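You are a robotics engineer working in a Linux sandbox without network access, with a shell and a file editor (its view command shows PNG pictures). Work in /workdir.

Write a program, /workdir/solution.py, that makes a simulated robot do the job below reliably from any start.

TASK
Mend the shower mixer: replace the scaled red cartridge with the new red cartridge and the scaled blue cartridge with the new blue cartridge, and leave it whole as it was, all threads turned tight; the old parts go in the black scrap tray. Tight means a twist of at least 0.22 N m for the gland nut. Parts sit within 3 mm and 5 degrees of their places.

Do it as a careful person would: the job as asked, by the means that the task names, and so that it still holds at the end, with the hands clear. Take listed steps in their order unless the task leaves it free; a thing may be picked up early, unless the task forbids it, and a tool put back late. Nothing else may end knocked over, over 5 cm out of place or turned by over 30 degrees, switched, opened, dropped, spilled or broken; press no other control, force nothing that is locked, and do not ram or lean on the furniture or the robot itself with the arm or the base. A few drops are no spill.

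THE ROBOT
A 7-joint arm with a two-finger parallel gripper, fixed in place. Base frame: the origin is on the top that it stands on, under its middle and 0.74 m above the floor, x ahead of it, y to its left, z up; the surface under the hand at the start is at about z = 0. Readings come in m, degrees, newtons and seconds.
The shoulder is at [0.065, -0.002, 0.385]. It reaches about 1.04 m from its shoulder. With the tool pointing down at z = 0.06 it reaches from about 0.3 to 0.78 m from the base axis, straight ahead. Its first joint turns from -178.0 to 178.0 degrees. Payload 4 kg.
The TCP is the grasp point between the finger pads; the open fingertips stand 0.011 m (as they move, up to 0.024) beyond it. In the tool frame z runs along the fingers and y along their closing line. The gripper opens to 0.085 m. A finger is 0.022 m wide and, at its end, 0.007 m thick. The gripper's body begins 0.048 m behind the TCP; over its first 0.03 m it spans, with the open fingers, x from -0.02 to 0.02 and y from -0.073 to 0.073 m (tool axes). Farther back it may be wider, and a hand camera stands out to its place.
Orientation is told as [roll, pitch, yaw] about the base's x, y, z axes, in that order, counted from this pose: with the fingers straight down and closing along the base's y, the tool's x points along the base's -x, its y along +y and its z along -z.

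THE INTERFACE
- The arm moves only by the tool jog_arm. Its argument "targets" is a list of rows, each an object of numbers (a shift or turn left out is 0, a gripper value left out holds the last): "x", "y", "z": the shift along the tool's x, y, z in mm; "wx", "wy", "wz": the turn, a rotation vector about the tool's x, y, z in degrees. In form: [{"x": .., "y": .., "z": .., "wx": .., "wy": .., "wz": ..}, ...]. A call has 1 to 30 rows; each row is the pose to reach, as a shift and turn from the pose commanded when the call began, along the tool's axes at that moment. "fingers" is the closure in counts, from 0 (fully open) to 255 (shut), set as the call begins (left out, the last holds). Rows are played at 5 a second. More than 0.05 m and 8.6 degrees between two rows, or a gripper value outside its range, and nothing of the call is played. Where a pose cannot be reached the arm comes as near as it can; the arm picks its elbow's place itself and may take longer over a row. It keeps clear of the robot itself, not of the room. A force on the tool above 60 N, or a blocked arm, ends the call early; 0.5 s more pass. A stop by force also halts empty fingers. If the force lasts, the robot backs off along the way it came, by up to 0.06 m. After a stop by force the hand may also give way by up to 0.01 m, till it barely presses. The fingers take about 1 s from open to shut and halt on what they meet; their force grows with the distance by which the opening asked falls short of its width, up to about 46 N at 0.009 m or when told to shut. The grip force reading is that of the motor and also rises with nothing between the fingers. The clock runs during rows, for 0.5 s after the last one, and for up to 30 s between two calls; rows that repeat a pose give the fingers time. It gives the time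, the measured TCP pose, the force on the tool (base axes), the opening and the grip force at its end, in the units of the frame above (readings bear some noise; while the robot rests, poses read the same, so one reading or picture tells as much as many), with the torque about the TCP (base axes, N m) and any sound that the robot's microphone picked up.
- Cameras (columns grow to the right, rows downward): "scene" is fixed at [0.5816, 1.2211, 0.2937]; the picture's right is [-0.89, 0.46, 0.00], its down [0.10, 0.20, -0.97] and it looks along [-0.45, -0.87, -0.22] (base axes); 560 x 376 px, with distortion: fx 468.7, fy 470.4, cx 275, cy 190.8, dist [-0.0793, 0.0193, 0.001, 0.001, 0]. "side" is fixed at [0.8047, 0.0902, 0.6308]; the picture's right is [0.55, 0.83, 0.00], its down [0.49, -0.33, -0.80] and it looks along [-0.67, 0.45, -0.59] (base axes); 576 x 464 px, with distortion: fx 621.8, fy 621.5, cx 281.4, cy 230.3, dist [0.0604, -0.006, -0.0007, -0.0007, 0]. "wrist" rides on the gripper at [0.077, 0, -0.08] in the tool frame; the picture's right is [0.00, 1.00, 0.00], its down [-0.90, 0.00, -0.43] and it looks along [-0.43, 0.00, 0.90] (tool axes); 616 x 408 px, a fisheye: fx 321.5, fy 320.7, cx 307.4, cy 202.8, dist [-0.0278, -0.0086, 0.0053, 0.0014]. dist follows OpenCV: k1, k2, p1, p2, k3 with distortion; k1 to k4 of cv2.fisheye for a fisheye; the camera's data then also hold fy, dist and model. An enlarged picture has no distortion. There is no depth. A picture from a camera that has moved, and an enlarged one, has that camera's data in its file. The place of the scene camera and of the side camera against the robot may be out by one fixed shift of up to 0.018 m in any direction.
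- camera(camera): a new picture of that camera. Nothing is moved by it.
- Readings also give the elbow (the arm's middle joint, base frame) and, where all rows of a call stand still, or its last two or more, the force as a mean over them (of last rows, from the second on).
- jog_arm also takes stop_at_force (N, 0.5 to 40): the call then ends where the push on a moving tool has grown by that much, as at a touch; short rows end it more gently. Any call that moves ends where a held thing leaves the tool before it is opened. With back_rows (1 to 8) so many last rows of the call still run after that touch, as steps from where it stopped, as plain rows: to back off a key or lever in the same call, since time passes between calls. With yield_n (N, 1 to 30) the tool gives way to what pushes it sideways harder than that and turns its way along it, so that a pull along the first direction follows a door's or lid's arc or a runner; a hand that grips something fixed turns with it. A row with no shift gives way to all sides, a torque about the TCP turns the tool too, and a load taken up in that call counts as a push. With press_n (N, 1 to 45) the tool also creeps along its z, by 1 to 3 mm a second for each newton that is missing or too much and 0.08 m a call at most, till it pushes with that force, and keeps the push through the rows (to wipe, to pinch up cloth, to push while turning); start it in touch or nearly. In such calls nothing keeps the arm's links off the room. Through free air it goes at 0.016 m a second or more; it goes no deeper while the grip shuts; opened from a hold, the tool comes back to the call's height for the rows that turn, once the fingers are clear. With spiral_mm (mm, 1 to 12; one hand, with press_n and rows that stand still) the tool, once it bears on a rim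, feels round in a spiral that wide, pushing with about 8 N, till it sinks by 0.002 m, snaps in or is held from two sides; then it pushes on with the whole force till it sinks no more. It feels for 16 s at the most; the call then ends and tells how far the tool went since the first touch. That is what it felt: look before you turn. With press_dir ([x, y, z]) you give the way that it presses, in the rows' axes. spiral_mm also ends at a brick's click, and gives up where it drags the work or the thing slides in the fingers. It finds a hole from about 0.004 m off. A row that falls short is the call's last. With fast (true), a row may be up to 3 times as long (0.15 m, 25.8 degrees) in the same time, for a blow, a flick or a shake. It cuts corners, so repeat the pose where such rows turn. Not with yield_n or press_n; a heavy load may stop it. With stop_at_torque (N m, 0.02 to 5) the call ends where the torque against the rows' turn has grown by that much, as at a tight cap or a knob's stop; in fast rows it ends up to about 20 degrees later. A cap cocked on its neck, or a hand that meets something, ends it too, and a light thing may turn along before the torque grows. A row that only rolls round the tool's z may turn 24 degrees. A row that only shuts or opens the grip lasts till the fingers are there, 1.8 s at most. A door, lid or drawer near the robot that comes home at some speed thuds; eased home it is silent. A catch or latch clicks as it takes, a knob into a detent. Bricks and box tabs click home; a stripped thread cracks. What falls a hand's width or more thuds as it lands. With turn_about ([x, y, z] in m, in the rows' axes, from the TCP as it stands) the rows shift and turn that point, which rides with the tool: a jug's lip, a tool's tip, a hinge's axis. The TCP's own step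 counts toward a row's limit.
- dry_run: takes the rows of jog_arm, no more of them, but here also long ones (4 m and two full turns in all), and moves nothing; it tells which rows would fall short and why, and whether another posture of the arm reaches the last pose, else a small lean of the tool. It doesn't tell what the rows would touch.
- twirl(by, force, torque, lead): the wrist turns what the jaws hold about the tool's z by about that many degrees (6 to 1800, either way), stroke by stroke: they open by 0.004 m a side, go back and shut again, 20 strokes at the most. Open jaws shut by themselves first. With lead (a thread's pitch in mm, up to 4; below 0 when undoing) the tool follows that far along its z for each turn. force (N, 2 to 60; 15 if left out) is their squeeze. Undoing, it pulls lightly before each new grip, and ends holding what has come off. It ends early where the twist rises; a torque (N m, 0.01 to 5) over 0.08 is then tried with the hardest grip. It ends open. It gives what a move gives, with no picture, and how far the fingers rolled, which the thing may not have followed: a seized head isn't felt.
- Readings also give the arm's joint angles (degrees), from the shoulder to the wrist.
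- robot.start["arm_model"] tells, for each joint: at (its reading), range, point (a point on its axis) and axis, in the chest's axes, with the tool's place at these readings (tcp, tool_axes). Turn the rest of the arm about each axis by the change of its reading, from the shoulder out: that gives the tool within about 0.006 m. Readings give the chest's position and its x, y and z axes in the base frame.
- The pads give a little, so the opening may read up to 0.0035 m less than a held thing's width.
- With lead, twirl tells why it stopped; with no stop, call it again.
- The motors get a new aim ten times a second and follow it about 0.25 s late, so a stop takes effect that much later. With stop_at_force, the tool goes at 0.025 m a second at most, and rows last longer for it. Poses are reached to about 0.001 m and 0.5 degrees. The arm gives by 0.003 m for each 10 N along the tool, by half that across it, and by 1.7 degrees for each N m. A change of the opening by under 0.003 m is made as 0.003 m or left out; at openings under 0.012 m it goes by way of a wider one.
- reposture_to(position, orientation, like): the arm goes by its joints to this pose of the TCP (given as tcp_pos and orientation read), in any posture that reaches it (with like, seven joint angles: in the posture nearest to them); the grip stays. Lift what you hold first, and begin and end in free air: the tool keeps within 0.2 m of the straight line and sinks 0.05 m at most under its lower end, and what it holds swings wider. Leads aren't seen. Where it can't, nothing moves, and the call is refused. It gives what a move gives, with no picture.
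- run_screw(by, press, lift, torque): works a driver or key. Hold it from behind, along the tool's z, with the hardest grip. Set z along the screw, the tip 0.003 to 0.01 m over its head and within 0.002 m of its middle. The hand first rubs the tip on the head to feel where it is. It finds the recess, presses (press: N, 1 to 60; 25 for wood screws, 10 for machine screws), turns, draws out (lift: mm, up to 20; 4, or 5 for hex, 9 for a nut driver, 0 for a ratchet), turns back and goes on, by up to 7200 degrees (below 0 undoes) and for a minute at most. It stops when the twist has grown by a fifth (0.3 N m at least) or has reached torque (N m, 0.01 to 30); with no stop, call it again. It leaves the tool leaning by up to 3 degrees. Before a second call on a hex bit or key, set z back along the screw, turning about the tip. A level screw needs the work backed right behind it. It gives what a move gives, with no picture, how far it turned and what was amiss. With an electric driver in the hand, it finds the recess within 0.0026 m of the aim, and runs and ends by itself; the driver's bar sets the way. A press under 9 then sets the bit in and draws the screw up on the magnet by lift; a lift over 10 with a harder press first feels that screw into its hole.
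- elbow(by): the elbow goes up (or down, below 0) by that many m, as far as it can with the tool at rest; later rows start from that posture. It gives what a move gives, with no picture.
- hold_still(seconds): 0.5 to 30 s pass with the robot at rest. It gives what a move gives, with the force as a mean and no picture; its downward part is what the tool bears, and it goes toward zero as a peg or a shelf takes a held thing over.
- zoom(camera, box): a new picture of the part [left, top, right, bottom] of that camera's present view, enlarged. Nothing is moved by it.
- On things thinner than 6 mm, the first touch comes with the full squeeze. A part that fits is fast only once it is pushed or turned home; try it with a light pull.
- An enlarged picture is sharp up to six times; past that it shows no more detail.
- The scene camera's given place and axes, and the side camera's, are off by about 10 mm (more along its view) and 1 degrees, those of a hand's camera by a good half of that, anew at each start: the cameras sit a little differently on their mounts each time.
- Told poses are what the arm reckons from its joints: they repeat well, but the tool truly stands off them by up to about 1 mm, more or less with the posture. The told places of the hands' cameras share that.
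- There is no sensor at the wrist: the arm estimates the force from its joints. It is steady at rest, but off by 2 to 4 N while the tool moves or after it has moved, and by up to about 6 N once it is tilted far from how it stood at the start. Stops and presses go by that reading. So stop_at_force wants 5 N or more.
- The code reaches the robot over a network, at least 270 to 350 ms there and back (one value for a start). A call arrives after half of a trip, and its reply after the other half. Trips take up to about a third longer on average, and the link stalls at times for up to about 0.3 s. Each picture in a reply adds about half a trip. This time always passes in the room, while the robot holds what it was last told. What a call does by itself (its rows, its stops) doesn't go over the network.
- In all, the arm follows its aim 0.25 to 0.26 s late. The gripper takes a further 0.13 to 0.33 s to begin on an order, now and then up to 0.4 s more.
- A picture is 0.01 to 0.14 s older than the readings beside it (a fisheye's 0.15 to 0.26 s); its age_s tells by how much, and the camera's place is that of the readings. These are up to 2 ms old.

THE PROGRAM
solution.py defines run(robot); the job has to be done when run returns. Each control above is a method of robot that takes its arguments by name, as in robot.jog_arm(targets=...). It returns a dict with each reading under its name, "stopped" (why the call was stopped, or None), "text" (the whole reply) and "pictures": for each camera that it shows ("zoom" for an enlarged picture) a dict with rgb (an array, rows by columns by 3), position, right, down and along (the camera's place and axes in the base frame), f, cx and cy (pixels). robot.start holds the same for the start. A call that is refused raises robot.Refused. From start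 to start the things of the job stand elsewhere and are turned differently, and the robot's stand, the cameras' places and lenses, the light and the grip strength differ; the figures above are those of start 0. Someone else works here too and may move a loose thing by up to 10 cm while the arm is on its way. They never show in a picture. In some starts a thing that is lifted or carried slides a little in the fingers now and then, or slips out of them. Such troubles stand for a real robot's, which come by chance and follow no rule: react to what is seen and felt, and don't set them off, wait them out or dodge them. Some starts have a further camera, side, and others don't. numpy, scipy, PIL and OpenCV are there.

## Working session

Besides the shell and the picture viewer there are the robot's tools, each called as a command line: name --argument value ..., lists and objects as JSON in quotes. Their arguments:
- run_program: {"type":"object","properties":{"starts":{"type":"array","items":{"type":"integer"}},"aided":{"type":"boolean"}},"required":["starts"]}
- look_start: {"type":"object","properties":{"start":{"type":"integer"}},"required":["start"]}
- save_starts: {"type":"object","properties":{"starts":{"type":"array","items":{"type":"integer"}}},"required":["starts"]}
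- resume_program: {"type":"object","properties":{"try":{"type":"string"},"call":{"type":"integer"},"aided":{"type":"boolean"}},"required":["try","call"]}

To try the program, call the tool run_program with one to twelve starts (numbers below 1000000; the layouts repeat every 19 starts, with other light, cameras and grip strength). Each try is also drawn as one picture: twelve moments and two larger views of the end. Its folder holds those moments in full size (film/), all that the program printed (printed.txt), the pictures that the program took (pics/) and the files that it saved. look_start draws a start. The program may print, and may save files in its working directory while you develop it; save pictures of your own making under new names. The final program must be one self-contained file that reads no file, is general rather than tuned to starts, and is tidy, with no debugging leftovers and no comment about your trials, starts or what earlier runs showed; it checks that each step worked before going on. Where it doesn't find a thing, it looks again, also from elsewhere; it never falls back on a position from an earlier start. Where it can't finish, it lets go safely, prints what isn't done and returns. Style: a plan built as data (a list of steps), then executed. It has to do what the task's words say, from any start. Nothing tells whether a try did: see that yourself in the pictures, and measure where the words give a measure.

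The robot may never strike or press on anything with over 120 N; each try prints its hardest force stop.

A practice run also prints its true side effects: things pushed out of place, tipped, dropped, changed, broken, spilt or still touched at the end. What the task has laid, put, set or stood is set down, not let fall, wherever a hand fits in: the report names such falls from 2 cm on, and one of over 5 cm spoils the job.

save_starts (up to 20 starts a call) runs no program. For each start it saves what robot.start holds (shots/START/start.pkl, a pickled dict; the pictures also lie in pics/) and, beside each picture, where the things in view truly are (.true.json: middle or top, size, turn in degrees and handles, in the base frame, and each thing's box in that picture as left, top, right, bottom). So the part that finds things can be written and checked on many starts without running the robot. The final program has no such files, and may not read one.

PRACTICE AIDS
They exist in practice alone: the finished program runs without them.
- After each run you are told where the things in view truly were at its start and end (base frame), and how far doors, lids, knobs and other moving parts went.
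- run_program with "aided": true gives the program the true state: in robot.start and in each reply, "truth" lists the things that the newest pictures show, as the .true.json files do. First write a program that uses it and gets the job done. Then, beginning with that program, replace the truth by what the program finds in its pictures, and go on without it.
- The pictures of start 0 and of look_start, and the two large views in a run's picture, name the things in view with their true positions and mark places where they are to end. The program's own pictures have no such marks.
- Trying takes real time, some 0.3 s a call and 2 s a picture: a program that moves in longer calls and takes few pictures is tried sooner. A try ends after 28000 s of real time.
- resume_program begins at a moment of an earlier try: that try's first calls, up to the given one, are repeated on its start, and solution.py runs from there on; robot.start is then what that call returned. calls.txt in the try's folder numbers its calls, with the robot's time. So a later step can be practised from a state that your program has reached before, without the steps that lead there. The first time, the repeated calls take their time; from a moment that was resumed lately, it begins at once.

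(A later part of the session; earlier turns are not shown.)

```bash
cd /workdir; cat src/e_scene.py
```

```text
# ---------------------------------------------------------------- what the camera has seen

CELL, CORNER, CELLS = 0.005, np.array([-0.35, -0.55]), (300, 340)
CRUISE, LEAFLET_TOP = 0.145, 0.28
ON_A_TOP, ANYHOW = np.array([0.01, 0.01, 0.0007, 0.1, 0.1, 6]), np.array([0.01, 0.01, 0.01, 12, 12, 12])


def cell_of(points):
    index = np.clip(((points[..., :2] - CORNER) / CELL).astype(int), 0, np.array(CELLS) - 1)
    return index[..., 0], index[..., 1]


def chroma(rgb):
    return np.log((rgb[..., [0, 2]] + 4) / (rgb[..., [1]] + 4))


class Scene:
    """Where the things are and where the table is bare, from the wrist camera's pictures."""

    def __init__(self):
        self.mount = Mount()
        self.mixer, self.tray = Body(), Tray()
        self.parts = [Plate()]
        for side in SIDES:
            self.parts += [Handle(side), Nut(side), Cartridge("scaled", side), Cartridge("new", side)]
        for part in self.parts:
            part.fitted = not part.name.startswith("new")
        self.cells = level(CORNER + CELL * (np.indices(CELLS).reshape(2, -1).T + 0.5), 0)
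        self.bare, self.wooden, self.paper, self.tall = (np.zeros(CELLS, bool) for _ in range(4))
        self.table_colour, self.balked = None, []

    def named(self, name):
        return next(thing for thing in [self.mixer, self.tray] + self.parts if thing.name == name)

    def known(self, *but):
        return [thing for thing in [self.mixer, self.tray] + self.parts if thing.pose is not None and thing not in but]

    def in_front(self, thing):
        """The things that may hide a thing; those on the mixer count as the mixer's own."""
        return [other for other in self.known(thing, self.tray) if not (thing is self.mixer and other.fitted)]

    def on_mixer(self, part):
        return part.seat if part.pose is None else inverse(self.mixer.pose) @ part.pose

    def shape_of(self, thing):
        if thing is not self.mixer:
            return thing.shape
        return Shape(*thing.shape.pieces, *[piece.moved(self.on_mixer(part))
                                            for part in self.parts if part.fitted for piece in part.shape.pieces])

    def put(self, thing, pose):
        if thing is self.mixer:
            for part in self.parts:
                if part.fitted:
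                    part.pose = pose @ self.on_mixer(part)
        elif thing is self.tray:
            for part in self.parts:
                if part.scrapped:
                    part.pose = pose @ inverse(thing.pose) @ part.pose
        thing.pose = pose

    def forget(self, thing):
        if thing.pose is not None:
            thing.last_seen = thing.place
        if thing is not self.mixer:
            thing.pose, thing.fitted, thing.scrapped = None, False, False

    def refine(self, thing, pose, views, spread=ON_A_TOP, **options):
        spread = spread * [1, 1, 1, 1, 1, bool(thing.symmetry) or pose[2, 2] < 0.9]
        middle = apply(pose, thing.shape.corners.mean(axis=0))
        return Fit(self.shape_of(thing), pose, shift(*middle), spread, views, self.in_front(thing), **options)

    @staticmethod
    def either_way(thing, pose, fit_near):
        """The fit near a pose; for the plate, the one with its ends swapped if the colours say so."""
        fit = fit_near(pose)
        if isinstance(thing, Plate):
            swapped = fit_near(pose @ turn(z=180))
            if swapped.score > 1.08 * fit.score:
                return swapped
        return fit

    def track(self, thing, view):
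        """The best fit of a thing close to where it was."""
        def fit_near(pose):
            turns = (0, -3, 3) if thing.symmetry or not thing.upright else (0,)
            guesses = [shift(*thing.place) @ turn(z=by) @ shift(*-thing.place) @ pose for by in turns]
            poses = search(self.shape_of(thing), guesses, 0.012, view, self.in_front(thing), keep=2)
            return max((self.refine(thing, guess, [view]) for guess in poses + [pose]), key=lambda fit: fit.score)

        return self.either_way(thing, self.levelled(thing, thing.pose), fit_near)

    def settle(self, part, views):
        """The best fit of a part on its stem or in its bore, at whatever height it has come to rest."""
        seat, others = self.mixer.pose @ part.seat, self.in_front(part)
        spread = np.array([0.0007, 0.0007, 0.0004, 0.1, 0.1, 2 * bool(part.symmetry)])

        def best_at(believed, heights):
            spins = range(-30, 30, 4) if part.symmetry == 60 else [0]
            guesses = [at_height(believed, z) @ turn(z=spin) for z in heights for spin in spins]
            poses = search(part.shape, guesses, 0.0005, views[0], others, keep=2) or [believed]
            return max((Fit(part.shape, pose, pose, spread, views, others, (3, 2, 2)) for pose in poses),
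                       key=lambda fit: fit.score)

        def fit_near(pose):
            same = best_at(pose, [pose[2, 3]])
            other = best_at(pose, seat[2, 3] + np.arange(0, part.entry + 0.001, 0.003))
            return other if other.score > 1.2 * same.score else same

        return self.either_way(part, seat if part.pose is None else part.pose, fit_near)

    @staticmethod
    def in_hand(part, views):
        """The best fit of a held part, which may have slid and swung between the fingers."""
        hand, spread = views[0].hand, np.array([0.002, 0.0004, 0.002, 0.2, 1.0, 0.2 * bool(part.symmetry)])
        best = Fit(part.shape, part.pose, hand, spread, views[:1])
        guesses = [hand @ shift(z=z) @ turn(y=swing) @ inverse(hand) @ part.pose
                   for z in (-0.005, 0, 0.005, 0.01, 0.015) for swing in (0, -3, 3, -7, 7, -12, 12, -20, 20)]
        for pose in search(part.shape, guesses, 0.005, views[0], plane=hand @ turn(x=90), keep=4):
            fit = Fit(part.shape, pose, hand, spread * [1, 1, 1, 1, 2, 1], views[:1])
            if fit.score > 1.15 * best.score:
                best = fit
        if len(views) > 1:
            best.pose = Fit(part.shape, best.pose, hand, spread, views, reaches=(3, 2, 2)).pose
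        return best

    @staticmethod
    def levelled(thing, pose, within=2.0):
        """The pose in which the thing rests on a level top, if there is one within so many degrees of this."""
        spins = range(0, 360, thing.symmetry) if thing.symmetry else (0, heading(-pose[2, :2]))
        options = itertools.product([pose @ turn(z=spin) for spin in spins], thing.rests)
        spun, rest = min(options, key=lambda pair: round(angle(pair[0][2, :3], pair[1][2, :3]), 3))
        if angle(spun[2, :3], rest[2, :3]) > within:
            return pose
        z = pose[2, 3] - rest[2, 3]
        top = min((0, TRAY_FLOOR, BOARD_TOP), key=lambda top: abs(top - z))
        return standing(pose[0, 3], pose[1, 3], top if z < 0.0095 else z, heading(spun[:3, 1]) - 90) @ rest

    def strange(self, view):
        """The pixels that show neither the table nor the board where one of them is known to be."""
        rgb = cv2.GaussianBlur(view.rgb, (0, 0), 1)
        cells = cell_of(view.ground(np.dstack(np.indices(view.clear.shape)[::-1]), 0))
        table = ndimage.binary_fill_holes(self.bare) & ~ndimage.binary_dilation(self.wooden | self.tall, iterations=2)
        board = ndimage.binary_erosion(self.wooden, iterations=2)
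        return table[cells] & ~self.table_like(rgb) | board[cells] & (self.against_table(rgb)[1] < 0.25)

    def patches(self, thing, view, paint):
        """The patches of a paint in a view that no other known thing accounts for."""
        if paint == PLAIN:
            mask = ndimage.binary_fill_holes(self.strange(view) & view.clear)
        elif paint == DARK:
            grey, _, light = self.against_table(cv2.GaussianBlur(view.rgb, (0, 0), 1.5))
            mask = (light < 0.25) | ((light < 0.8) & (grey > 0.07))
            return view.blobs(ndimage.binary_opening(ndimage.binary_fill_holes(mask & view.clear), iterations=3))
        else:
            mask = view.tints[..., paint - 1] > {RED: 0.18, BLUE: 0.12, BRASS: 0.5}[paint]
        others = self.in_front(thing) if paint != PLAIN else self.known(thing)
        taken = view.cover(apply(other.pose, piece.corners) for other in others for piece in other.shape.pieces
                           if paint in (PLAIN, piece.paint))
        mask &= ~ndimage.binary_dilation(taken, iterations=2)
        return view.blobs(mask if paint in (RED, BLUE) else ndimage.binary_opening(mask, iterations=2))

    def guesses(self, thing, view, rests):
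        """Groups of poses that the patches in a view suggest."""
        paints = [paint for paint, _, _ in thing.marks] + [RED, BLUE] * bool(thing.pairs)
        patches = {paint: self.patches(thing, view, paint) for paint in paints}

        def sightings(paint, point, area):
            for pixels in patches[paint]:
                place = view.ground(pixels.mean(axis=0), point[2])
                size = len(pixels) / view.focal.prod() * np.sum((place - view.eye) ** 2)
                if 0.2 < size / area < 2.5 and 0.2 < radius(place) < 1.0:
                    yield place, pixels

        for rest, ((x, y, z), area) in itertools.product(rests, thing.pairs):
            ends = apply(rest, [(-x, y, z), (x, y, z)])
            for (red, _), (blue, _) in itertools.product(sightings(RED, ends[0], area), sightings(BLUE, ends[1], area)):
                if rest[2, 2] > 0.1 and abs(np.linalg.norm(blue - red) / (2 * x) - 1) < 0.12:
                    yield [standing(*(red + blue)[:2] / 2, 0, heading(blue - red) + by)
                           @ shift(*-ends.mean(axis=0)[:2]) @ rest for by in (0, -2, 2)]
        for rest, (paint, point, area) in itertools.product(rests, thing.marks):
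            point = apply(rest, point)
            for place, pixels in sightings(paint, point, area):
                yaws = range(0, 360, 10) if abs(rest[2, 2]) < 0.99 else range(0, max(thing.symmetry, 1), 6)
                slides = [0]
                if isinstance(thing, Plate) and abs(rest[2, 0]) < 0.9:
                    box = cv2.boxPoints(cv2.minAreaRect(view.ground(pixels, point[2])[:, :2].astype(np.float32)))
                    side = max(box[1] - box[0], box[2] - box[1], key=np.linalg.norm)
                    place, yaws = box.mean(axis=0), (heading(side), heading(-side))
                    slides = np.array([-0.5, 0, 0.5]) * (thing.length - np.linalg.norm(side))
                yield [standing(*place[:2], 0, yaw) @ shift(slide - point[0], -point[1]) @ rest
                       for yaw in yaws for slide in slides]

    def candidates(self, thing, views, rests):
        """Fits in single views from every guess, the likeliest first and only a few for any one place."""
        shape, others = self.shape_of(thing), self.in_front(thing)
        span = 0.015 if isinstance(thing, (Tray, Plate)) else 0.007
        fits = [self.refine(thing, pose, [view]) for view in views for guesses in self.guesses(thing, view, rests)
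                for pose in search(shape, guesses, span, view, others, keep=1)]
        chosen = []
        for fit in sorted(fits, key=lambda fit: -fit.weight):
            if fit.score > 0.25 and sum(distance(fit.pose, other.pose) < 0.05 for other in chosen) < 10:
                chosen.append(fit)
        return chosen[:40]

    def discover(self, thing, views, together=True):
        """The best fit of a thing that rests on the table or the board anywhere in the views, or None."""
        tops = (0, BOARD_TOP) if isinstance(thing, Part) else (0,)
        fits = self.candidates(thing, views, [raised(rest, top) for rest in thing.rests for top in tops])
        if together and len(views) > 1:
            fits = [self.refine(thing, fit.pose, views) for fit in fits]
        return max(fits, key=lambda fit: fit.weight, default=None)

    def pin_down(self, part, views):
        """The best fit in several views of a part that may have fallen, onto the mixer or against something."""
        tops = (0, BOARD_TOP) + part.ledges
        rests = [raised(rest, top) for rest in part.rests for top in tops] + [part.tipped(*by) for by in part.askew]
        found = self.candidates(part, views, rests)
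        free = sorted((self.refine(part, fit.pose, views, ANYHOW, reaches=(7, 5, 4, 3, 2, 2)) for fit in found),
                      key=lambda fit: -fit.weight)
        flat = [self.refine(part, self.levelled(part, fit.pose, 20), views) for fit in free[:4] + found[:4]]
        ranked = ([(fit.weight, fit) for fit in free] + [(fit.weight * 1.12, fit) for fit in flat]
                  + [(fit.weight * 1.25, fit) for fit in [self.settle(part, views)]])
        return max(ranked, key=lambda pair: pair[0])[1]

    def calibrate(self, views):
        """Finds the camera's true seat on the hand from views of the mixer; gives the misfit in sigmas."""
        shape, rough, seen = self.shape_of(self.mixer), self.mixer.pose, []
        slack = np.diag(np.array([0.0004] * 3 + [0.1] * 3) ** 2)
        for view in views:
            for pose in search(shape, [rough @ turn(z=by) for by in (0, -2, 2)], 0.02, view, keep=1):
                fit = Fit(shape, pose, pose, np.array([0.01] * 3 + [1, 1, 3]), [view], reaches=(8, 6, 4, 3, 2, 2))
                if fit.score > 0.4 and fit.count > 300:
                    scatter = np.linalg.inv(fit.certainty + 1e-6 * np.eye(6)) * 4 + slack
                    seen.append((view, inverse(view.pose) @ fit.pose, np.linalg.cholesky(np.linalg.inv(scatter)).T))
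        if len(seen) < 3:
            return np.inf

        def mixer(p):
            return standing(rough[0, 3] + p[6], rough[1, 3] + p[7], p[8], heading(rough[:3, 0]) + p[9])

        def misfit(p):
            parts = [weight @ untwist(inverse(mixer(p)) @ view.told @ twist(p[:6]) @ pose) for view, pose, weight in seen]
            return np.r_[np.hstack(parts), p[:3] / 0.01, p[3:6] / 1.0, p[8] / 0.0005]

        best = least_squares(misfit, np.zeros(10), x_scale=[1e-3] * 3 + [0.3] * 3 + [1e-3] * 3 + [0.3], loss="soft_l1")
        self.mount.error = twist(best.x[:6])
        self.put(self.mixer, mixer(best.x))
        for view in views:
            view.mask_hand()
        return float(np.sqrt(np.mean(best.fun ** 2)))

    def open_ground(self, view, cells):
        """The colours of the cells in a view, and which of them it shows."""
        pixels = view.project(cells)
        shown = view.shows(pixels)
        for thing in self.known():
            shown[shown] = ~thing.shape.hides(thing.pose, cells[shown], view.eye)
        pixels = np.clip(pixels.round().astype(int), 0, np.array(view.clear.shape[::-1]) - 1)
        return cv2.GaussianBlur(view.rgb, (0, 0), 1.5)[pixels[:, 1], pixels[:, 0]], shown

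    def learn_table(self, views):
        """Takes the commonest colour round the mixer for the table's."""
        ring = self.cells[np.linalg.norm(self.cells - self.mixer.place, axis=1) < 0.15]
        colours = np.vstack([colours[shown] for colours, shown in (self.open_ground(view, ring) for view in views)])
        tints = chroma(colours)
        alike = np.linalg.norm(tints[::25, None] - tints, axis=2) < 0.03
        self.table_colour = np.median(colours[alike[alike.sum(axis=1).argmax()]], axis=0)

    def against_table(self, rgb):
        """How much less green, how much warmer and how many times brighter than the table a colour is."""
        red, blue = np.moveaxis(chroma(rgb) - chroma(self.table_colour), -1, 0)
        return red + blue, red - blue, rgb[..., 1] / self.table_colour[1]

    def table_like(self, rgb):
        grey, warm, light = self.against_table(rgb)
        return (np.abs(grey) < 0.055) & (np.abs(warm) < 0.18) & (light > 0.3)

    def map_ground(self, view):
        colours, shown = self.open_ground(view, self.cells)
        grey, warm, light = (layer.reshape(CELLS) for layer in self.against_table(colours))
        shown = shown.reshape(CELLS)
        paper = shown & (grey > 0.06) & (grey < 0.25) & (warm > -0.05) & (warm < 0.3) & (light > 0.6)
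        self.bare |= ndimage.binary_opening(shown & self.table_like(colours).reshape(CELLS), np.ones((9, 9)))
        self.wooden |= ndimage.binary_opening(shown & (warm > 0.35), iterations=7)
        self.paper |= ndimage.binary_closing(ndimage.binary_opening(paper, iterations=2), iterations=8)
        self.tall = ndimage.binary_opening(self.paper & ~self.wooden & ~self.bare, iterations=3)

    def is_bare(self, view, part, pose):
        """Whether the view still shows bare table where a part is to stand; forgets the spot if not."""
        flat = apply(pose, part.shape.corners)[:, :2]
        near = self.cells[np.linalg.norm(self.cells[:, :2] - flat.mean(axis=0), axis=1) < 0.14]
        hull = cv2.convexHull(flat.astype(np.float32))
        cells = near[[cv2.pointPolygonTest(hull, (x, y), True) > -0.015 for x, y, _ in near]]
        colours, shown = self.open_ground(view, cells)
        grey, warm, light = self.against_table(colours)
        taken = shown & ((np.abs(grey) > 0.15) | (np.abs(warm) > 0.35))
        if taken.sum() < 12:
            return True
        self.bare[cell_of(cells[taken])] = False
        return False

    def heights(self, *but):
        """The height of the known things over each cell."""
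        tops = np.zeros(CELLS, np.float32)
        for thing in self.known(*but):
            for solid in thing.shape.solids:
                corners = apply(thing.pose, solid.corners)
                hull = cv2.convexHull(np.column_stack(cell_of(corners)[::-1]).astype(np.int32))
                drawn = cv2.drawContours(np.zeros_like(tops), [hull], 0, float(corners[:, 2].max()),
                                         1 if thing is self.tray else cv2.FILLED)
                tops = np.maximum(tops, drawn)
        return tops

    def ceiling(self, *but):
        """The height above which the way is free."""
        return max([CRUISE] + [apply(thing.pose, thing.shape.corners)[:, 2].max() + 0.02 for thing in self.known(*but)])

    def spots(self, part, rest=np.eye(4)):
        """Poses for a part on bare table, each with a cost.

        Roomy ones close to the mixer, away from the table's edge and from the leaflet, cost least."""
        free = self.bare & ~ndimage.binary_fill_holes(ndimage.grey_dilation(self.heights(part), 3) > 0)
        plate = self.named("cover plate")
        if isinstance(part, Handle) and plate.fitted:
            for _, berth in self.spots(plate)[:1]:
                free[cell_of(apply(berth, between(plate.shape.corners * [1, 1.6, 1])))] = False
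        border = cv2.convexHull(np.argwhere(self.bare)[:, ::-1].astype(np.int32))
        table = cv2.fillConvexPoly(np.zeros(CELLS, np.uint8), border, 1)
        room, inland, shelter = (ndimage.distance_transform_edt(area) * CELL for area in (free, table, ~self.tall))
        drawbacks = (30 * np.maximum(0.07 - room, 0) + 10 * np.maximum(0.12 - inland, 0)
                     + 15 * np.maximum(0.14 - shelter, 0))
        places = self.cells.reshape(*CELLS, 3)[::3, ::3].reshape(-1, 3)
        reach = np.linalg.norm(places[:, :2] - SHOULDER[:2], axis=1)
        places = places[np.abs(reach - 0.52) < (0.17 if rest[2, 2] > 0.9 else 0.23)]
        middle = apply(rest, (part.shape.corners.min(axis=0) + part.shape.corners.max(axis=0)) / 2)
        beyond = max(np.ptp(apply(rest, part.shape.corners)[:, 0]) / 2 - 0.025, 0)
        found = []
        for yaw in range(0, 360, 15):
            cells = cell_of(places[:, None] + np.linspace(-beyond, beyond, 5)[:, None] * direction(yaw))
            costs = 4 * np.linalg.norm(places - self.mixer.place, axis=1) + drawbacks[cells].max(axis=1)
            roomy = room[cells].min(axis=1) >= 0.04
            ranked = [k for k in np.argsort(costs) if roomy[k]]
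            found += [(costs[k], standing(*places[k], yaw) @ shift(-middle[0], -middle[1]) @ rest)
                      for k in ranked[:60:6] + ranked[60::len(ranked) // 12 + 1]]
        return sorted(found, key=lambda pair: pair[0])

    def tray_spots(self, part):
        """Poses for a part in the tray, away from what is in there; upright ones cost least."""
        taken = [other.place for other in self.parts if other.scrapped and other is not part]
        found = []
        for x, y in ((-0.025, 0), (0.025, 0), (0, -0.02), (0, 0.02)):
            place = apply(self.tray.pose, (x, y, TRAY_FLOOR))
            room = min((np.linalg.norm((place - other)[:2]) for other in taken), default=1)
            cost = 1 + abs(y) * 25 + 100 * max(0.045 - room, 0) - np.linalg.norm(place - SHOULDER)
            found += [(cost, standing(*place, yaw)) for yaw in range(0, 360, 15)]
            for yaw in (heading(self.tray.pose[:3, 0]) + by for by in ((90, 270) if x else (0, 180))):
                found += [(cost + 2, standing(*place, yaw) @ shift(-0.035) @ rest) for rest in part.rests[1:]]
        return sorted(found, key=lambda pair: pair[0])

    def seats(self, part):
        """The poses in which a part may sit on the mixer."""
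        yaws = range(0, 360, 15) if isinstance(part, (Nut, Cartridge)) else [0]
        return [(0, self.mixer.pose @ part.seat @ turn(z=yaw)) for yaw in yaws]

    def on_stem(self, part, play):
        """Whether a part is in line with its seat, and at most that much above it."""
        pose = inverse(part.seat) @ self.on_mixer(part)
        straight = pose[2, 2] > 0.997 and (pose[0, 0] > 0.997 or not isinstance(part, Plate))
        return bool(straight and np.hypot(*pose[:2, 3]) < 0.003 and -0.004 < pose[2, 3] < play + 0.0025)

    def is_home(self, part, play=0.0):
        play += 0.002 * isinstance(part, Cartridge)
        return part.fitted and self.on_stem(part, play) and (not isinstance(part, Handle) or part.snapped)

    def in_tray(self, part):
        if part.pose is None or part.fitted:
            return False
        corners = apply(inverse(self.tray.pose) @ part.pose, part.shape.corners)
        return bool((np.abs(corners.mean(axis=0)[:2]) < [0.055, 0.045]).all() and corners[:, 2].min() < 0.012)
```

```bash
cd /workdir; cat src/c_vision.py src/d_things.py
```

```text
# ---------------------------------------------------------------- shapes and pictures

PLAIN, RED, BLUE, BRASS, DARK = range(5)


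def polygon(corners, size=1.0, start=0.0):
    angles = np.radians(start + np.arange(corners) * 360 / corners)
    return size * np.c_[np.cos(angles), np.sin(angles)]


def rectangle(length, width, corner=0.0):
    centres = np.array([[1, 1], [-1, 1], [-1, -1], [1, -1]]) * (np.array([length, width]) / 2 - corner)
    arcs = [polygon(12, corner, 90 * k)[:4 if corner else 1] + centre for k, centre in enumerate(centres)]
    return np.vstack(arcs)


CIRCLE = polygon(32)


def level(outline, z):
    return np.c_[outline, np.full(len(outline), z)]


class Solid:
    """A convex body through a stack of outlines, with sample points along its edges."""

    def __init__(self, levels, paint=PLAIN, pose=np.eye(4), spacing=0.002, rims=None):
        rings = apply(pose, np.array(levels))
        ahead = np.roll(rings, -1, axis=1)
        count, flat = rings.shape[1], len(rings) == 1
        top = np.broadcast_to(pose[:3, 2], (1, count, 3))
        sides = unit(np.cross(ahead[:-1] - rings[:-1], rings[1:] - rings[:-1]))
        faces = np.concatenate([top if flat else -top, sides, top])
        self.paint, self.corners = paint, rings.reshape(-1, 3)
        normals = np.vstack([faces[0, :1], sides.reshape(-1, 3), faces[-1, :1]])
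        self.planes = None if flat else np.c_[normals, -(self.corners @ normals.T).max(axis=0)]
        edges = []
        for j, k in np.ndindex(len(rings), count):
            if rims is None or j in rims:
                outward = np.cross(ahead[j, k] - rings[j, k], top[0, 0]) if flat else faces[j, k] + faces[j + 1, k]
                edges.append((rings[j, k], ahead[j, k], faces[j, k], faces[j + 1, k], outward, 0))
            if j + 1 < len(rings):
                one, other = sides[j, k - 1], sides[j, k]
                edges.append((rings[j, k], rings[j + 1, k], one, other, one + other, count > 8))
        samples = []
        for a, b, one, other, outward, smooth in edges:
            pieces = max(1, round(np.linalg.norm(b - a) / spacing))
            samples += [np.r_[a + (b - a) * (i + 0.5) / pieces, unit(b - a), one, other, unit(outward),
                              smooth, paint, flat] for i in range(pieces)]
        self.samples = np.array(samples)

    def moved(self, pose):
        other = copy.copy(self)
        other.corners = apply(pose, self.corners)
        other.samples = self.samples.copy()
        other.samples[:, :15] = (self.samples[:, :15].reshape(-1, 3) @ pose[:3, :3].T).reshape(-1, 15)
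        other.samples[:, :3] += pose[:3, 3]
        other.planes = None if self.planes is None else self.planes @ inverse(pose)
        return other

    def hides(self, points, eye):
        near = points @ self.planes[:, :3].T + self.planes[:, 3] + 0.0003
        far = self.planes[:, :3] @ eye + self.planes[:, 3] + 0.0003
        crossing = near / np.where(near == far, 1e-12, near - far)
        enter = np.where(near > 0, crossing, 0).max(axis=1)
        leave = np.where(far > 0, crossing, 1).min(axis=1)
        return (enter < leave) & ~((near > 0) & (far > 0)).any(axis=1)


def lathe(profile, paint=PLAIN, pose=np.eye(4), **options):
    """A round solid from (radius, height) pairs; one pair alone makes a flat spot."""
    return Solid([level(CIRCLE * r, z) for r, z in profile], paint, pose, **options)


def prism(outline, bottom, top, paint=PLAIN, **options):
    return Solid([level(outline, bottom), level(outline, top)], paint, **options)


class Shape:
    def __init__(self, *solids):
        self.pieces = solids
        self.solids = [solid for solid in solids if solid.planes is not None]
        self.samples = np.vstack([solid.samples for solid in solids])
        self.corners = np.vstack([solid.corners for solid in self.solids])

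    def hides(self, pose, points, eye):
        """Which of the points this shape, at this pose, hides from the eye."""
        points, eye = apply(inverse(pose), points), apply(inverse(pose), eye)
        hidden = np.zeros(len(points), bool)
        rays = unit(points - eye)
        for solid in self.solids:
            middle = solid.corners.mean(axis=0)
            size = np.linalg.norm(solid.corners - middle, axis=1).max()
            close = ~hidden & (np.linalg.norm(np.cross(rays, middle - eye), axis=1) < size)
            if close.any():
                hidden[close] = solid.hides(points[close], eye)
        return hidden


def finger_hulls(gap):
    """Convex point sets, in the tool frame, that wrap the fingers and their links."""
    tip, pad = finger_reach(gap), gap / 2
    parts = [[(0.0118, pad - 0.0004, tip + 0.001), (0.0118, pad + 0.008, tip + 0.001),
              (0.0118, pad + 0.0145, tip - 0.018), (0.0118, pad - 0.0004, tip - 0.05),
              (0.0118, pad + 0.018, tip - 0.05)],
             [(0.02, pad + 0.001, tip - 0.039), (0.02, pad + 0.03, tip - 0.038), (0.02, pad + 0.032, tip - 0.05),
              (0.02, 0.005, -0.075), (0.02, 0.074, -0.075)]]
    return [np.array([(x * front, y * side, z) for x, y, z in part for front in (-1, 1)])
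            for part in parts for side in (-1, 1)]


class Mount:
    """How the wrist camera truly sits, against the place that the robot tells."""

    def __init__(self):
        self.error = np.eye(4)


class View:
    """A wrist picture with its camera, its colour layers and the part of it that the hand leaves clear."""

    def __init__(self, picture, hand, gap, mount):
        self.hand, self.gap, self.mount = hand, gap, mount
        self.told = shift(*picture["position"])
        self.told[:3, :3] = Rotation.from_matrix(
            np.column_stack([picture[axis] for axis in ("right", "down", "along")])).as_matrix()
        self.focal = np.array([picture["f"], picture.get("fy", picture["f"])])
        self.centre = np.array([picture["cx"], picture["cy"]])
        self.lens = np.array(picture["dist"], float) if picture.get("model") == "fisheye" else None
        rgb = cv2.GaussianBlur(picture["rgb"].astype(np.float32), (0, 0), 0.6)
        r, g, b = np.moveaxis(rgb, 2, 0)
        self.rgb = rgb
        self.tints = np.dstack([np.minimum(r - g, r - 2 * g + b) / (r + 20), np.minimum(b - g, b - r) / (b + 20),
                                (np.minimum(r, g) - b) / (g + 20), -np.log(rgb.max(axis=2) + 10)])
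        self.grain = float(np.median(np.linalg.norm(rgb[:, 2:] - rgb[:, :-2], axis=2)))
        self.mask_hand()

    def cover(self, bodies):
        """The pixels that convex sets of points cover."""
        mask = np.zeros(self.rgb.shape[:2], np.uint8)
        for points in bodies:
            cv2.fillConvexPoly(mask, cv2.convexHull(self.project(points).round().astype(np.int32)), 1)
        return mask > 0

    def mask_hand(self):
        ahead = self.rays(np.dstack(np.indices(self.rgb.shape[:2])[::-1])) @ self.pose[:3, 2] > 0.5
        fingers = self.cover(apply(self.hand, between(hull)) for hull in finger_hulls(self.gap))
        self.clear = ndimage.binary_erosion(ahead & ~fingers, iterations=2)

    @property
    def pose(self):
        return self.told @ self.mount.error

    @property
    def eye(self):
        return self.pose[:3, 3]

    def bent(self, theta):
        return theta * np.polyval(np.r_[self.lens[::-1], 1.0], theta ** 2)

    def project(self, points):
        local = apply(inverse(self.pose), points)
        side = np.maximum(np.linalg.norm(local[..., :2], axis=-1), 1e-9)
        theta = np.minimum(np.arctan2(side, local[..., 2]), 1.4)
        out = np.tan(theta) if self.lens is None else self.bent(theta)
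        return local[..., :2] * (out / side)[..., None] * self.focal + self.centre

    def rays(self, pixels):
        flat = (np.asarray(pixels, float) - self.centre) / self.focal
        out = np.maximum(np.linalg.norm(flat, axis=-1), 1e-9)
        table = np.linspace(0, 1.4, 300)
        theta = np.arctan(out) if self.lens is None else np.interp(out, self.bent(table), table)
        local = np.concatenate([flat * (np.sin(theta) / out)[..., None], np.cos(theta)[..., None]], axis=-1)
        return local @ self.pose[:3, :3].T

    def ground(self, pixels, z):
        """Where the rays through these pixels come down to a height."""
        rays = self.rays(pixels)
        return self.eye + rays * ((z - self.eye[2]) / np.minimum(rays[..., 2:], -0.05))

    def shows(self, pixels):
        height, width = self.clear.shape
        pixels = np.round(pixels).astype(int)
        return self.clear[np.clip(pixels[..., 1], 0, height - 1), np.clip(pixels[..., 0], 0, width - 1)]

    def blobs(self, mask):
        """The pixels of each patch of a mask."""
        _, labels, stats, _ = cv2.connectedComponentsWithStats((mask & self.clear).astype(np.uint8))
        return [np.argwhere(labels == label)[:, ::-1] for label in np.flatnonzero(stats[:, 4] >= 8) if label]

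    @staticmethod
    def sample(layer, pixels):
        grid = pixels.astype(np.float32).reshape(len(pixels), -1, 2)
        values = cv2.remap(layer, grid, None, cv2.INTER_LINEAR, borderMode=cv2.BORDER_REPLICATE)
        return values.reshape(pixels.shape[:-1] + layer.shape[2:])

    def contrast(self, pixels, normals, paints, width):
        """For edges by places: the step in colour across each, and how well it suits the paint inside.

        Metal mirrors whatever is round it, so any colour suits it."""
        across = width * normals[:, None]
        inner, outer = self.sample(self.rgb, pixels - across), self.sample(self.rgb, pixels + across)
        step = np.linalg.norm(inner - outer, axis=-1)
        suits = np.clip((step - 1.5 * self.grain) / (0.015 * (inner + outer).sum(axis=-1) + 4), 0, 1)
        layer = np.maximum(paints - 1, 0)[:, None, None]
        inner, outer = (np.take_along_axis(self.sample(self.tints, pixels + side * 1.3 * across), layer, 2)[..., 0]
                        for side in (-1, 1))
        coloured = np.clip((inner - outer) / 0.12, 0, 1) * np.clip((inner - 0.03) / 0.09, 0, 1)
        gates = [1.0, coloured, coloured, 1.0, np.clip((inner - outer) / 0.25, 0, 1)]
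        return step, suits * np.choose(paints[:, None], gates) * self.shows(pixels)


class Outline:
    """The edges of a shape at a pose that a view can show, and how they move with the pose."""

    def __init__(self, view, shape, pose, frame, others=()):
        samples = shape.samples
        sight = apply(inverse(pose), view.eye) - samples[:, :3]
        one, other = ((sight * samples[:, k:k + 3]).sum(axis=1) > 0 for k in (6, 9))
        border = (one != other) | ((samples[:, 17] > 0) & one)
        keep = border | (one & (samples[:, 15] == 0) & ~np.isin(samples[:, 16], (RED, BLUE, DARK)))
        keep[keep] = view.shows(view.project(apply(pose, samples[keep, :3])))
        for body, place in [(shape, pose)] + [(thing.shape, thing.pose) for thing in others]:
            keep[keep] = ~body.hides(place, apply(pose, samples[keep, :3]), view.eye)
        samples = samples[keep]
        points = apply(pose, samples[:, :3])
        self.view, self.paints = view, samples[:, 16].astype(int)
        self.pixels = view.project(points)
        slopes = np.stack([view.project(points + 1e-4 * axis) - self.pixels for axis in np.eye(3)], axis=2) / 1e-4
        along, outward = (np.einsum("nij,nj->ni", slopes, samples[:, k:k + 3] @ pose[:3, :3].T) for k in (3, 12))
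        self.normals = unit(along[:, ::-1] * [1, -1])
        self.normals *= np.where((self.normals * outward).sum(axis=1) < 0, -1, 1)[:, None]
        swings = np.radians(np.cross(frame[:3, :3].T[None], (points - frame[:3, 3])[:, None])).transpose(0, 2, 1)
        self.motion = np.concatenate([slopes @ frame[:3, :3], slopes @ swings], axis=2)

    def __len__(self):
        return len(self.pixels)

    def scan(self, steps, width):
        """For each small change of the pose, how well some of the edges then lie on the picture's."""
        some = np.linspace(0, len(self) - 1, min(len(self), 150)).astype(int)
        pixels = self.pixels[some, None] + np.einsum("nij,mj->nmi", self.motion[some], steps)
        return self.view.contrast(pixels, self.normals[some], self.paints[some], width)[1].mean(axis=0)

    def match(self, reach):
        """For each edge: how far out the picture's edge lies, and how clear it is."""
        offsets = np.arange(-reach - 0.5, reach + 0.6, 0.5)
        pixels = self.pixels[:, None] + offsets[:, None] * self.normals[:, None]
        step, suits = self.view.contrast(pixels, self.normals, self.paints, 1.0)
        before, here, after = step[:, :-2], step[:, 1:-1], step[:, 2:]
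        suits = suits[:, 1:-1] * ((here >= before) & (here > after))
        best = (suits * here ** 0.3 / (1 + (offsets[1:-1] / reach) ** 2)).argmax(axis=1)
        before, here, after, suits = (a[np.arange(len(self)), best] for a in (before, here, after, suits))
        fraction = np.clip((after - before) / np.maximum(2 * here - before - after, 1e-6) / 4, -0.25, 0.25)
        return offsets[best + 1] + fraction, suits


class Fit:
    """The pose near a guess that lays a shape's edges on those in the views.

    The pose may change along and about the frame's axes by about the spread (m and degrees).
    score is the share of the edges that are found; weight grows with each view that bears the pose out."""

    def __init__(self, shape, pose, frame, spread, views, others=(), reaches=(5, 3, 2, 2)):
        self.pose, self.score, self.weight, self.count, self.certainty = pose, 0.0, 0.0, 0, np.zeros((6, 6))
        prior = np.diag(1 / np.maximum(spread, 1e-7) ** 2)
        change = np.zeros(6)
        for reach in reaches:
            outlines = [Outline(view, shape, self.pose, frame, others) for view in views]
            outlines = [outline for outline in outlines if len(outline) >= 10]
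            if not outlines:
                return
            misses, suits = np.hstack([outline.match(reach) for outline in outlines])
            slopes = np.vstack([np.einsum("ni,nij->nj", o.normals, o.motion) for o in outlines])
            step = np.zeros(6)
            for softness in (0.6, 0.35, 0.25, 0.25):
                weights = suits / (1 + ((misses - slopes @ step) / (softness * reach)) ** 2) ** 2
                self.certainty = slopes.T * weights @ slopes
                step = np.linalg.solve(self.certainty + prior, slopes.T @ (weights * misses) - prior @ change)
            change += step
            self.pose = frame @ twist(change) @ inverse(frame) @ pose
        found = suits * np.exp(-(misses - slopes @ step) ** 2 / 2)
        shares = np.split(found, np.cumsum([len(outline) for outline in outlines[:-1]], dtype=int))
        self.score, self.count = float(found.mean()), len(found)
        self.weight = sum(max(share.mean() - 0.3, -0.1) * min(1, len(share) / 100) ** 0.5 for share in shares)

    @property
    def good(self):
        """Enough for a thing that was expected there."""
        return self.score > 0.44 and self.count >= 30

    @property
    def sure(self):
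        return self.score > 0.57 and self.count >= 30


def search(shape, guesses, span, view, others=(), keep=3, plane=np.eye(4)):
    """Slides each guessed pose by up to span along a plane's x and y, and gives the likeliest places."""
    found = []
    for pose in guesses:
        outline = Outline(view, shape, pose, plane, others)
        if len(outline) < 10:
            continue
        pixel = 1 / np.linalg.norm(outline.motion[:, :, :2], axis=1).max(axis=1).mean()
        width = max(1.2, span / pixel / 14)
        count = int(span / (1.3 * width * pixel)) + 1
        line = np.arange(-count, count + 1) * 1.3 * width * pixel
        steps = np.array([(x, y, 0, 0, 0, 0) for x in line for y in line])
        scores = outline.scan(steps, width)
        found.append((scores.max(), shift(*plane[:3, :3] @ steps[scores.argmax(), :3]) @ pose))
    return [pose for _, pose in sorted(found, key=lambda pair: -pair[0])[:keep]]


# ---------------------------------------------------------------- the things of the job

SIDES = {"red": (RED, -0.05), "blue": (BLUE, 0.05)}
BOARD_TOP, TRAY_FLOOR, PITCH = 0.008, 0.004, 0.002


class Thing:
    """Its frame has the origin under its middle and z along its axis; pose is None until it is found.

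    marks: (paint, place, area) of patches to find it by.
    pairs: (place, area) of blue patches with a red twin at -x, which give the thing's direction.
    tilts: the turns about its y with which it lies on a level top, upright first.
    symmetry: the turn about its axis that leaves it looking the same, 0 for a round thing."""

    marks, pairs, tilts, symmetry = (), (), (0,), 0
    fitted, scrapped, last_seen = False, False, None

    def __init__(self, name, *solids):
        self.name, self.shape, self.pose = name, Shape(*solids), None
        self.rests = [self.tipped(y=tilt) for tilt in self.tilts]

    def tipped(self, x=0, y=0):
        """The pose in which it touches a level top when it is turned so."""
        return raised(turn(x, y), -lowest(turn(x, y), self.shape.corners))

    @property
    def place(self):
        return self.pose[:3, 3]

    @property
    def upright(self):
        return self.pose[2, 2] > 0.95


class Part(Thing):
    """A thing that goes on the mixer.

    seat: its pose on the mixer.
    entry, stop: how far above the seat it can first meet the mixer, and where it comes to rest by itself.
    width: what the fingers close on.
    facings, holds_at: the directions from which they can do so, and the places along its x.
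    hold: the height above its foot of the TCP in the usual grip from above.
    waists: the places along its axis for the pads when it does not stand upright.
    lean: how far the hand may lean while it takes the part off the mixer or puts it on.
    pull: the force that may be needed to lift it.
    askew, ledges: the turns about its x and y with which, and the heights at which, it may lie after a fall."""

    seat = entry = width = hold = waists = None
    stop, facings, holds_at, lean, pull = 0.0, range(0, 360, 15), (0,), 8, 15
    askew, ledges = [(0, 25), (0, 60), (0, 120), (0, 155)], ()

    @property
    def opening(self):
        return self.width + 0.016


class Body(Thing):
    symmetry = 360
    pairs = [((0.05, 0, 0.119), 0.0005), ((0.083, 0, 0.081), 0.00015), ((0.05, -0.034, 0.009), 0.00025),
             ((0.109, 0, 0.028), 0.0004)]

    def __init__(self):
        solids = [prism(rectangle(0.2383, 0.0986), 0, 0.008, spacing=0.004, rims=[1]),
                  lathe([(0.0142, -0.1016), (0.0142, 0.1016)], BRASS, shift(z=0.024) @ turn(y=90),
                        spacing=0.004, rims=[]),
                  lathe([(0.0117, 0), (0.0117, 0.045)], BRASS, shift(z=0.024) @ turn(x=-90), rims=[1])]
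        for paint, x in SIDES.values():
            solids += [lathe([(0.0089, 0.009)], paint, shift(x, -0.0341)),
                       lathe([(0.0145, 0.1016), (0.0145, 0.1156)], paint, shift(z=0.024) @ turn(y=90 * np.sign(x))),
                       lathe([(0.0152, 0.024), (0.0152, 0.06)], BRASS, shift(x), rims=[1])]
        super().__init__("mixer", *solids)


class Tray(Thing):
    marks, symmetry = [(DARK, (0, 0, 0.016), 0.015)], 180

    def __init__(self):
        super().__init__("scrap tray", prism(rectangle(0.13, 0.11, 0.012), 0, 0.028, DARK, spacing=0.004))


class Handle(Part):
    """snapped: whether it has been pressed onto its stem and not been pulled since."""

    snapped, ledges = True, (0.081,)
    width, hold, waists, entry, stop, pull, tilts = 0.042, 0.027, (0.016, 0.026), 0.027, 0.006, 40, (0, 90, 180)

    def __init__(self, side):
        paint, x = SIDES[side]
        super().__init__(side + " handle", lathe([(0.021, 0), (0.021, 0.033), (0.018, 0.036)]),
                         lathe([(0.0129, 0.0362)], paint))
        self.marks = [(paint, (0, 0, 0.036), 0.0005), (PLAIN, (0, 0, 0.018), 0.002)]
        self.seat = shift(x, 0, 0.083)


class Plate(Part):
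    length, width, hold, waists, entry, seat = 0.19, 0.056, 0.022, (0.012,), 0.039, shift(z=0.071)
    facings, holds_at, symmetry, tilts = (0, 180), (0, -0.02, 0.02, -0.04, 0.04, -0.06, 0.06), 360, (0, 90, 180)
    marks, pairs, ledges = [(PLAIN, (0, 0, 0.005), 0.01)], [((0.083, 0, 0.01), 0.00015)], (0.04, 0.071, 0.11)
    askew = ([(sense * x, 0) for x in range(20, 180, 20) for sense in (-1, 1)]
             + [(0, y) for y in (-30, -15, 15, 30, 150, 165)])

    def __init__(self):
        super().__init__("cover plate", prism(rectangle(self.length, 0.0558), 0, 0.01, spacing=0.004),
                         *[lathe([(0.0069, 0.0105)], paint, shift(1.66 * x)) for paint, x in SIDES.values()],
                         *[lathe([(0.0073, 0)], PLAIN, shift(x) @ face)
                           for _, x in SIDES.values() for face in (shift(z=0.01), turn(x=180))])


class Nut(Part):
    """wound: by how many degrees it is screwed on."""

    width, hold, waists, entry, stop = 0.039, 0.025, (0.011,), 0.045, 0.006
    facings, symmetry, tilts, wound = range(30, 360, 60), 60, (0, 90, 180), 1230
    marks = [(BRASS, (0, 0, 0.011), 0.0016), (PLAIN, (0, 0, 0.011), 0.0018)]

    def __init__(self, side):
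        super().__init__(side + " gland nut", prism(polygon(6, 0.0225, 30), 0, 0.022, BRASS),
                         lathe([(0.007, 0.022)]), lathe([(0.0157, 0)], PLAIN, turn(x=180)))
        self.seat = shift(SIDES[side][1], 0, 0.049)


class Cartridge(Part):
    width, hold, waists, entry, lean, tilts = 0.012, 0.062, (0.04, 0.048, 0.06), 0.02, 36, (0, 99.5)
    askew = [(0, 30), (0, 55), (0, 80), (0, 120), (0, 140)]

    def __init__(self, age, side):
        paint, x = SIDES[side]
        metal = BRASS if age == "new" else PLAIN
        super().__init__(f"{age} {side} cartridge", lathe([(0.01, 0), (0.01, 0.02)], metal, rims=[0]),
                         lathe([(0.0134, 0.0205), (0.0134, 0.0248)], paint),
                         lathe([(0.006, 0.025), (0.006, 0.069), (0.0052, 0.07)], metal, rims=[1, 2]))
        self.marks = [(paint, (0, 0, 0.023), 0.0003)]
        self.seat = shift(x, 0, 0.04)
```

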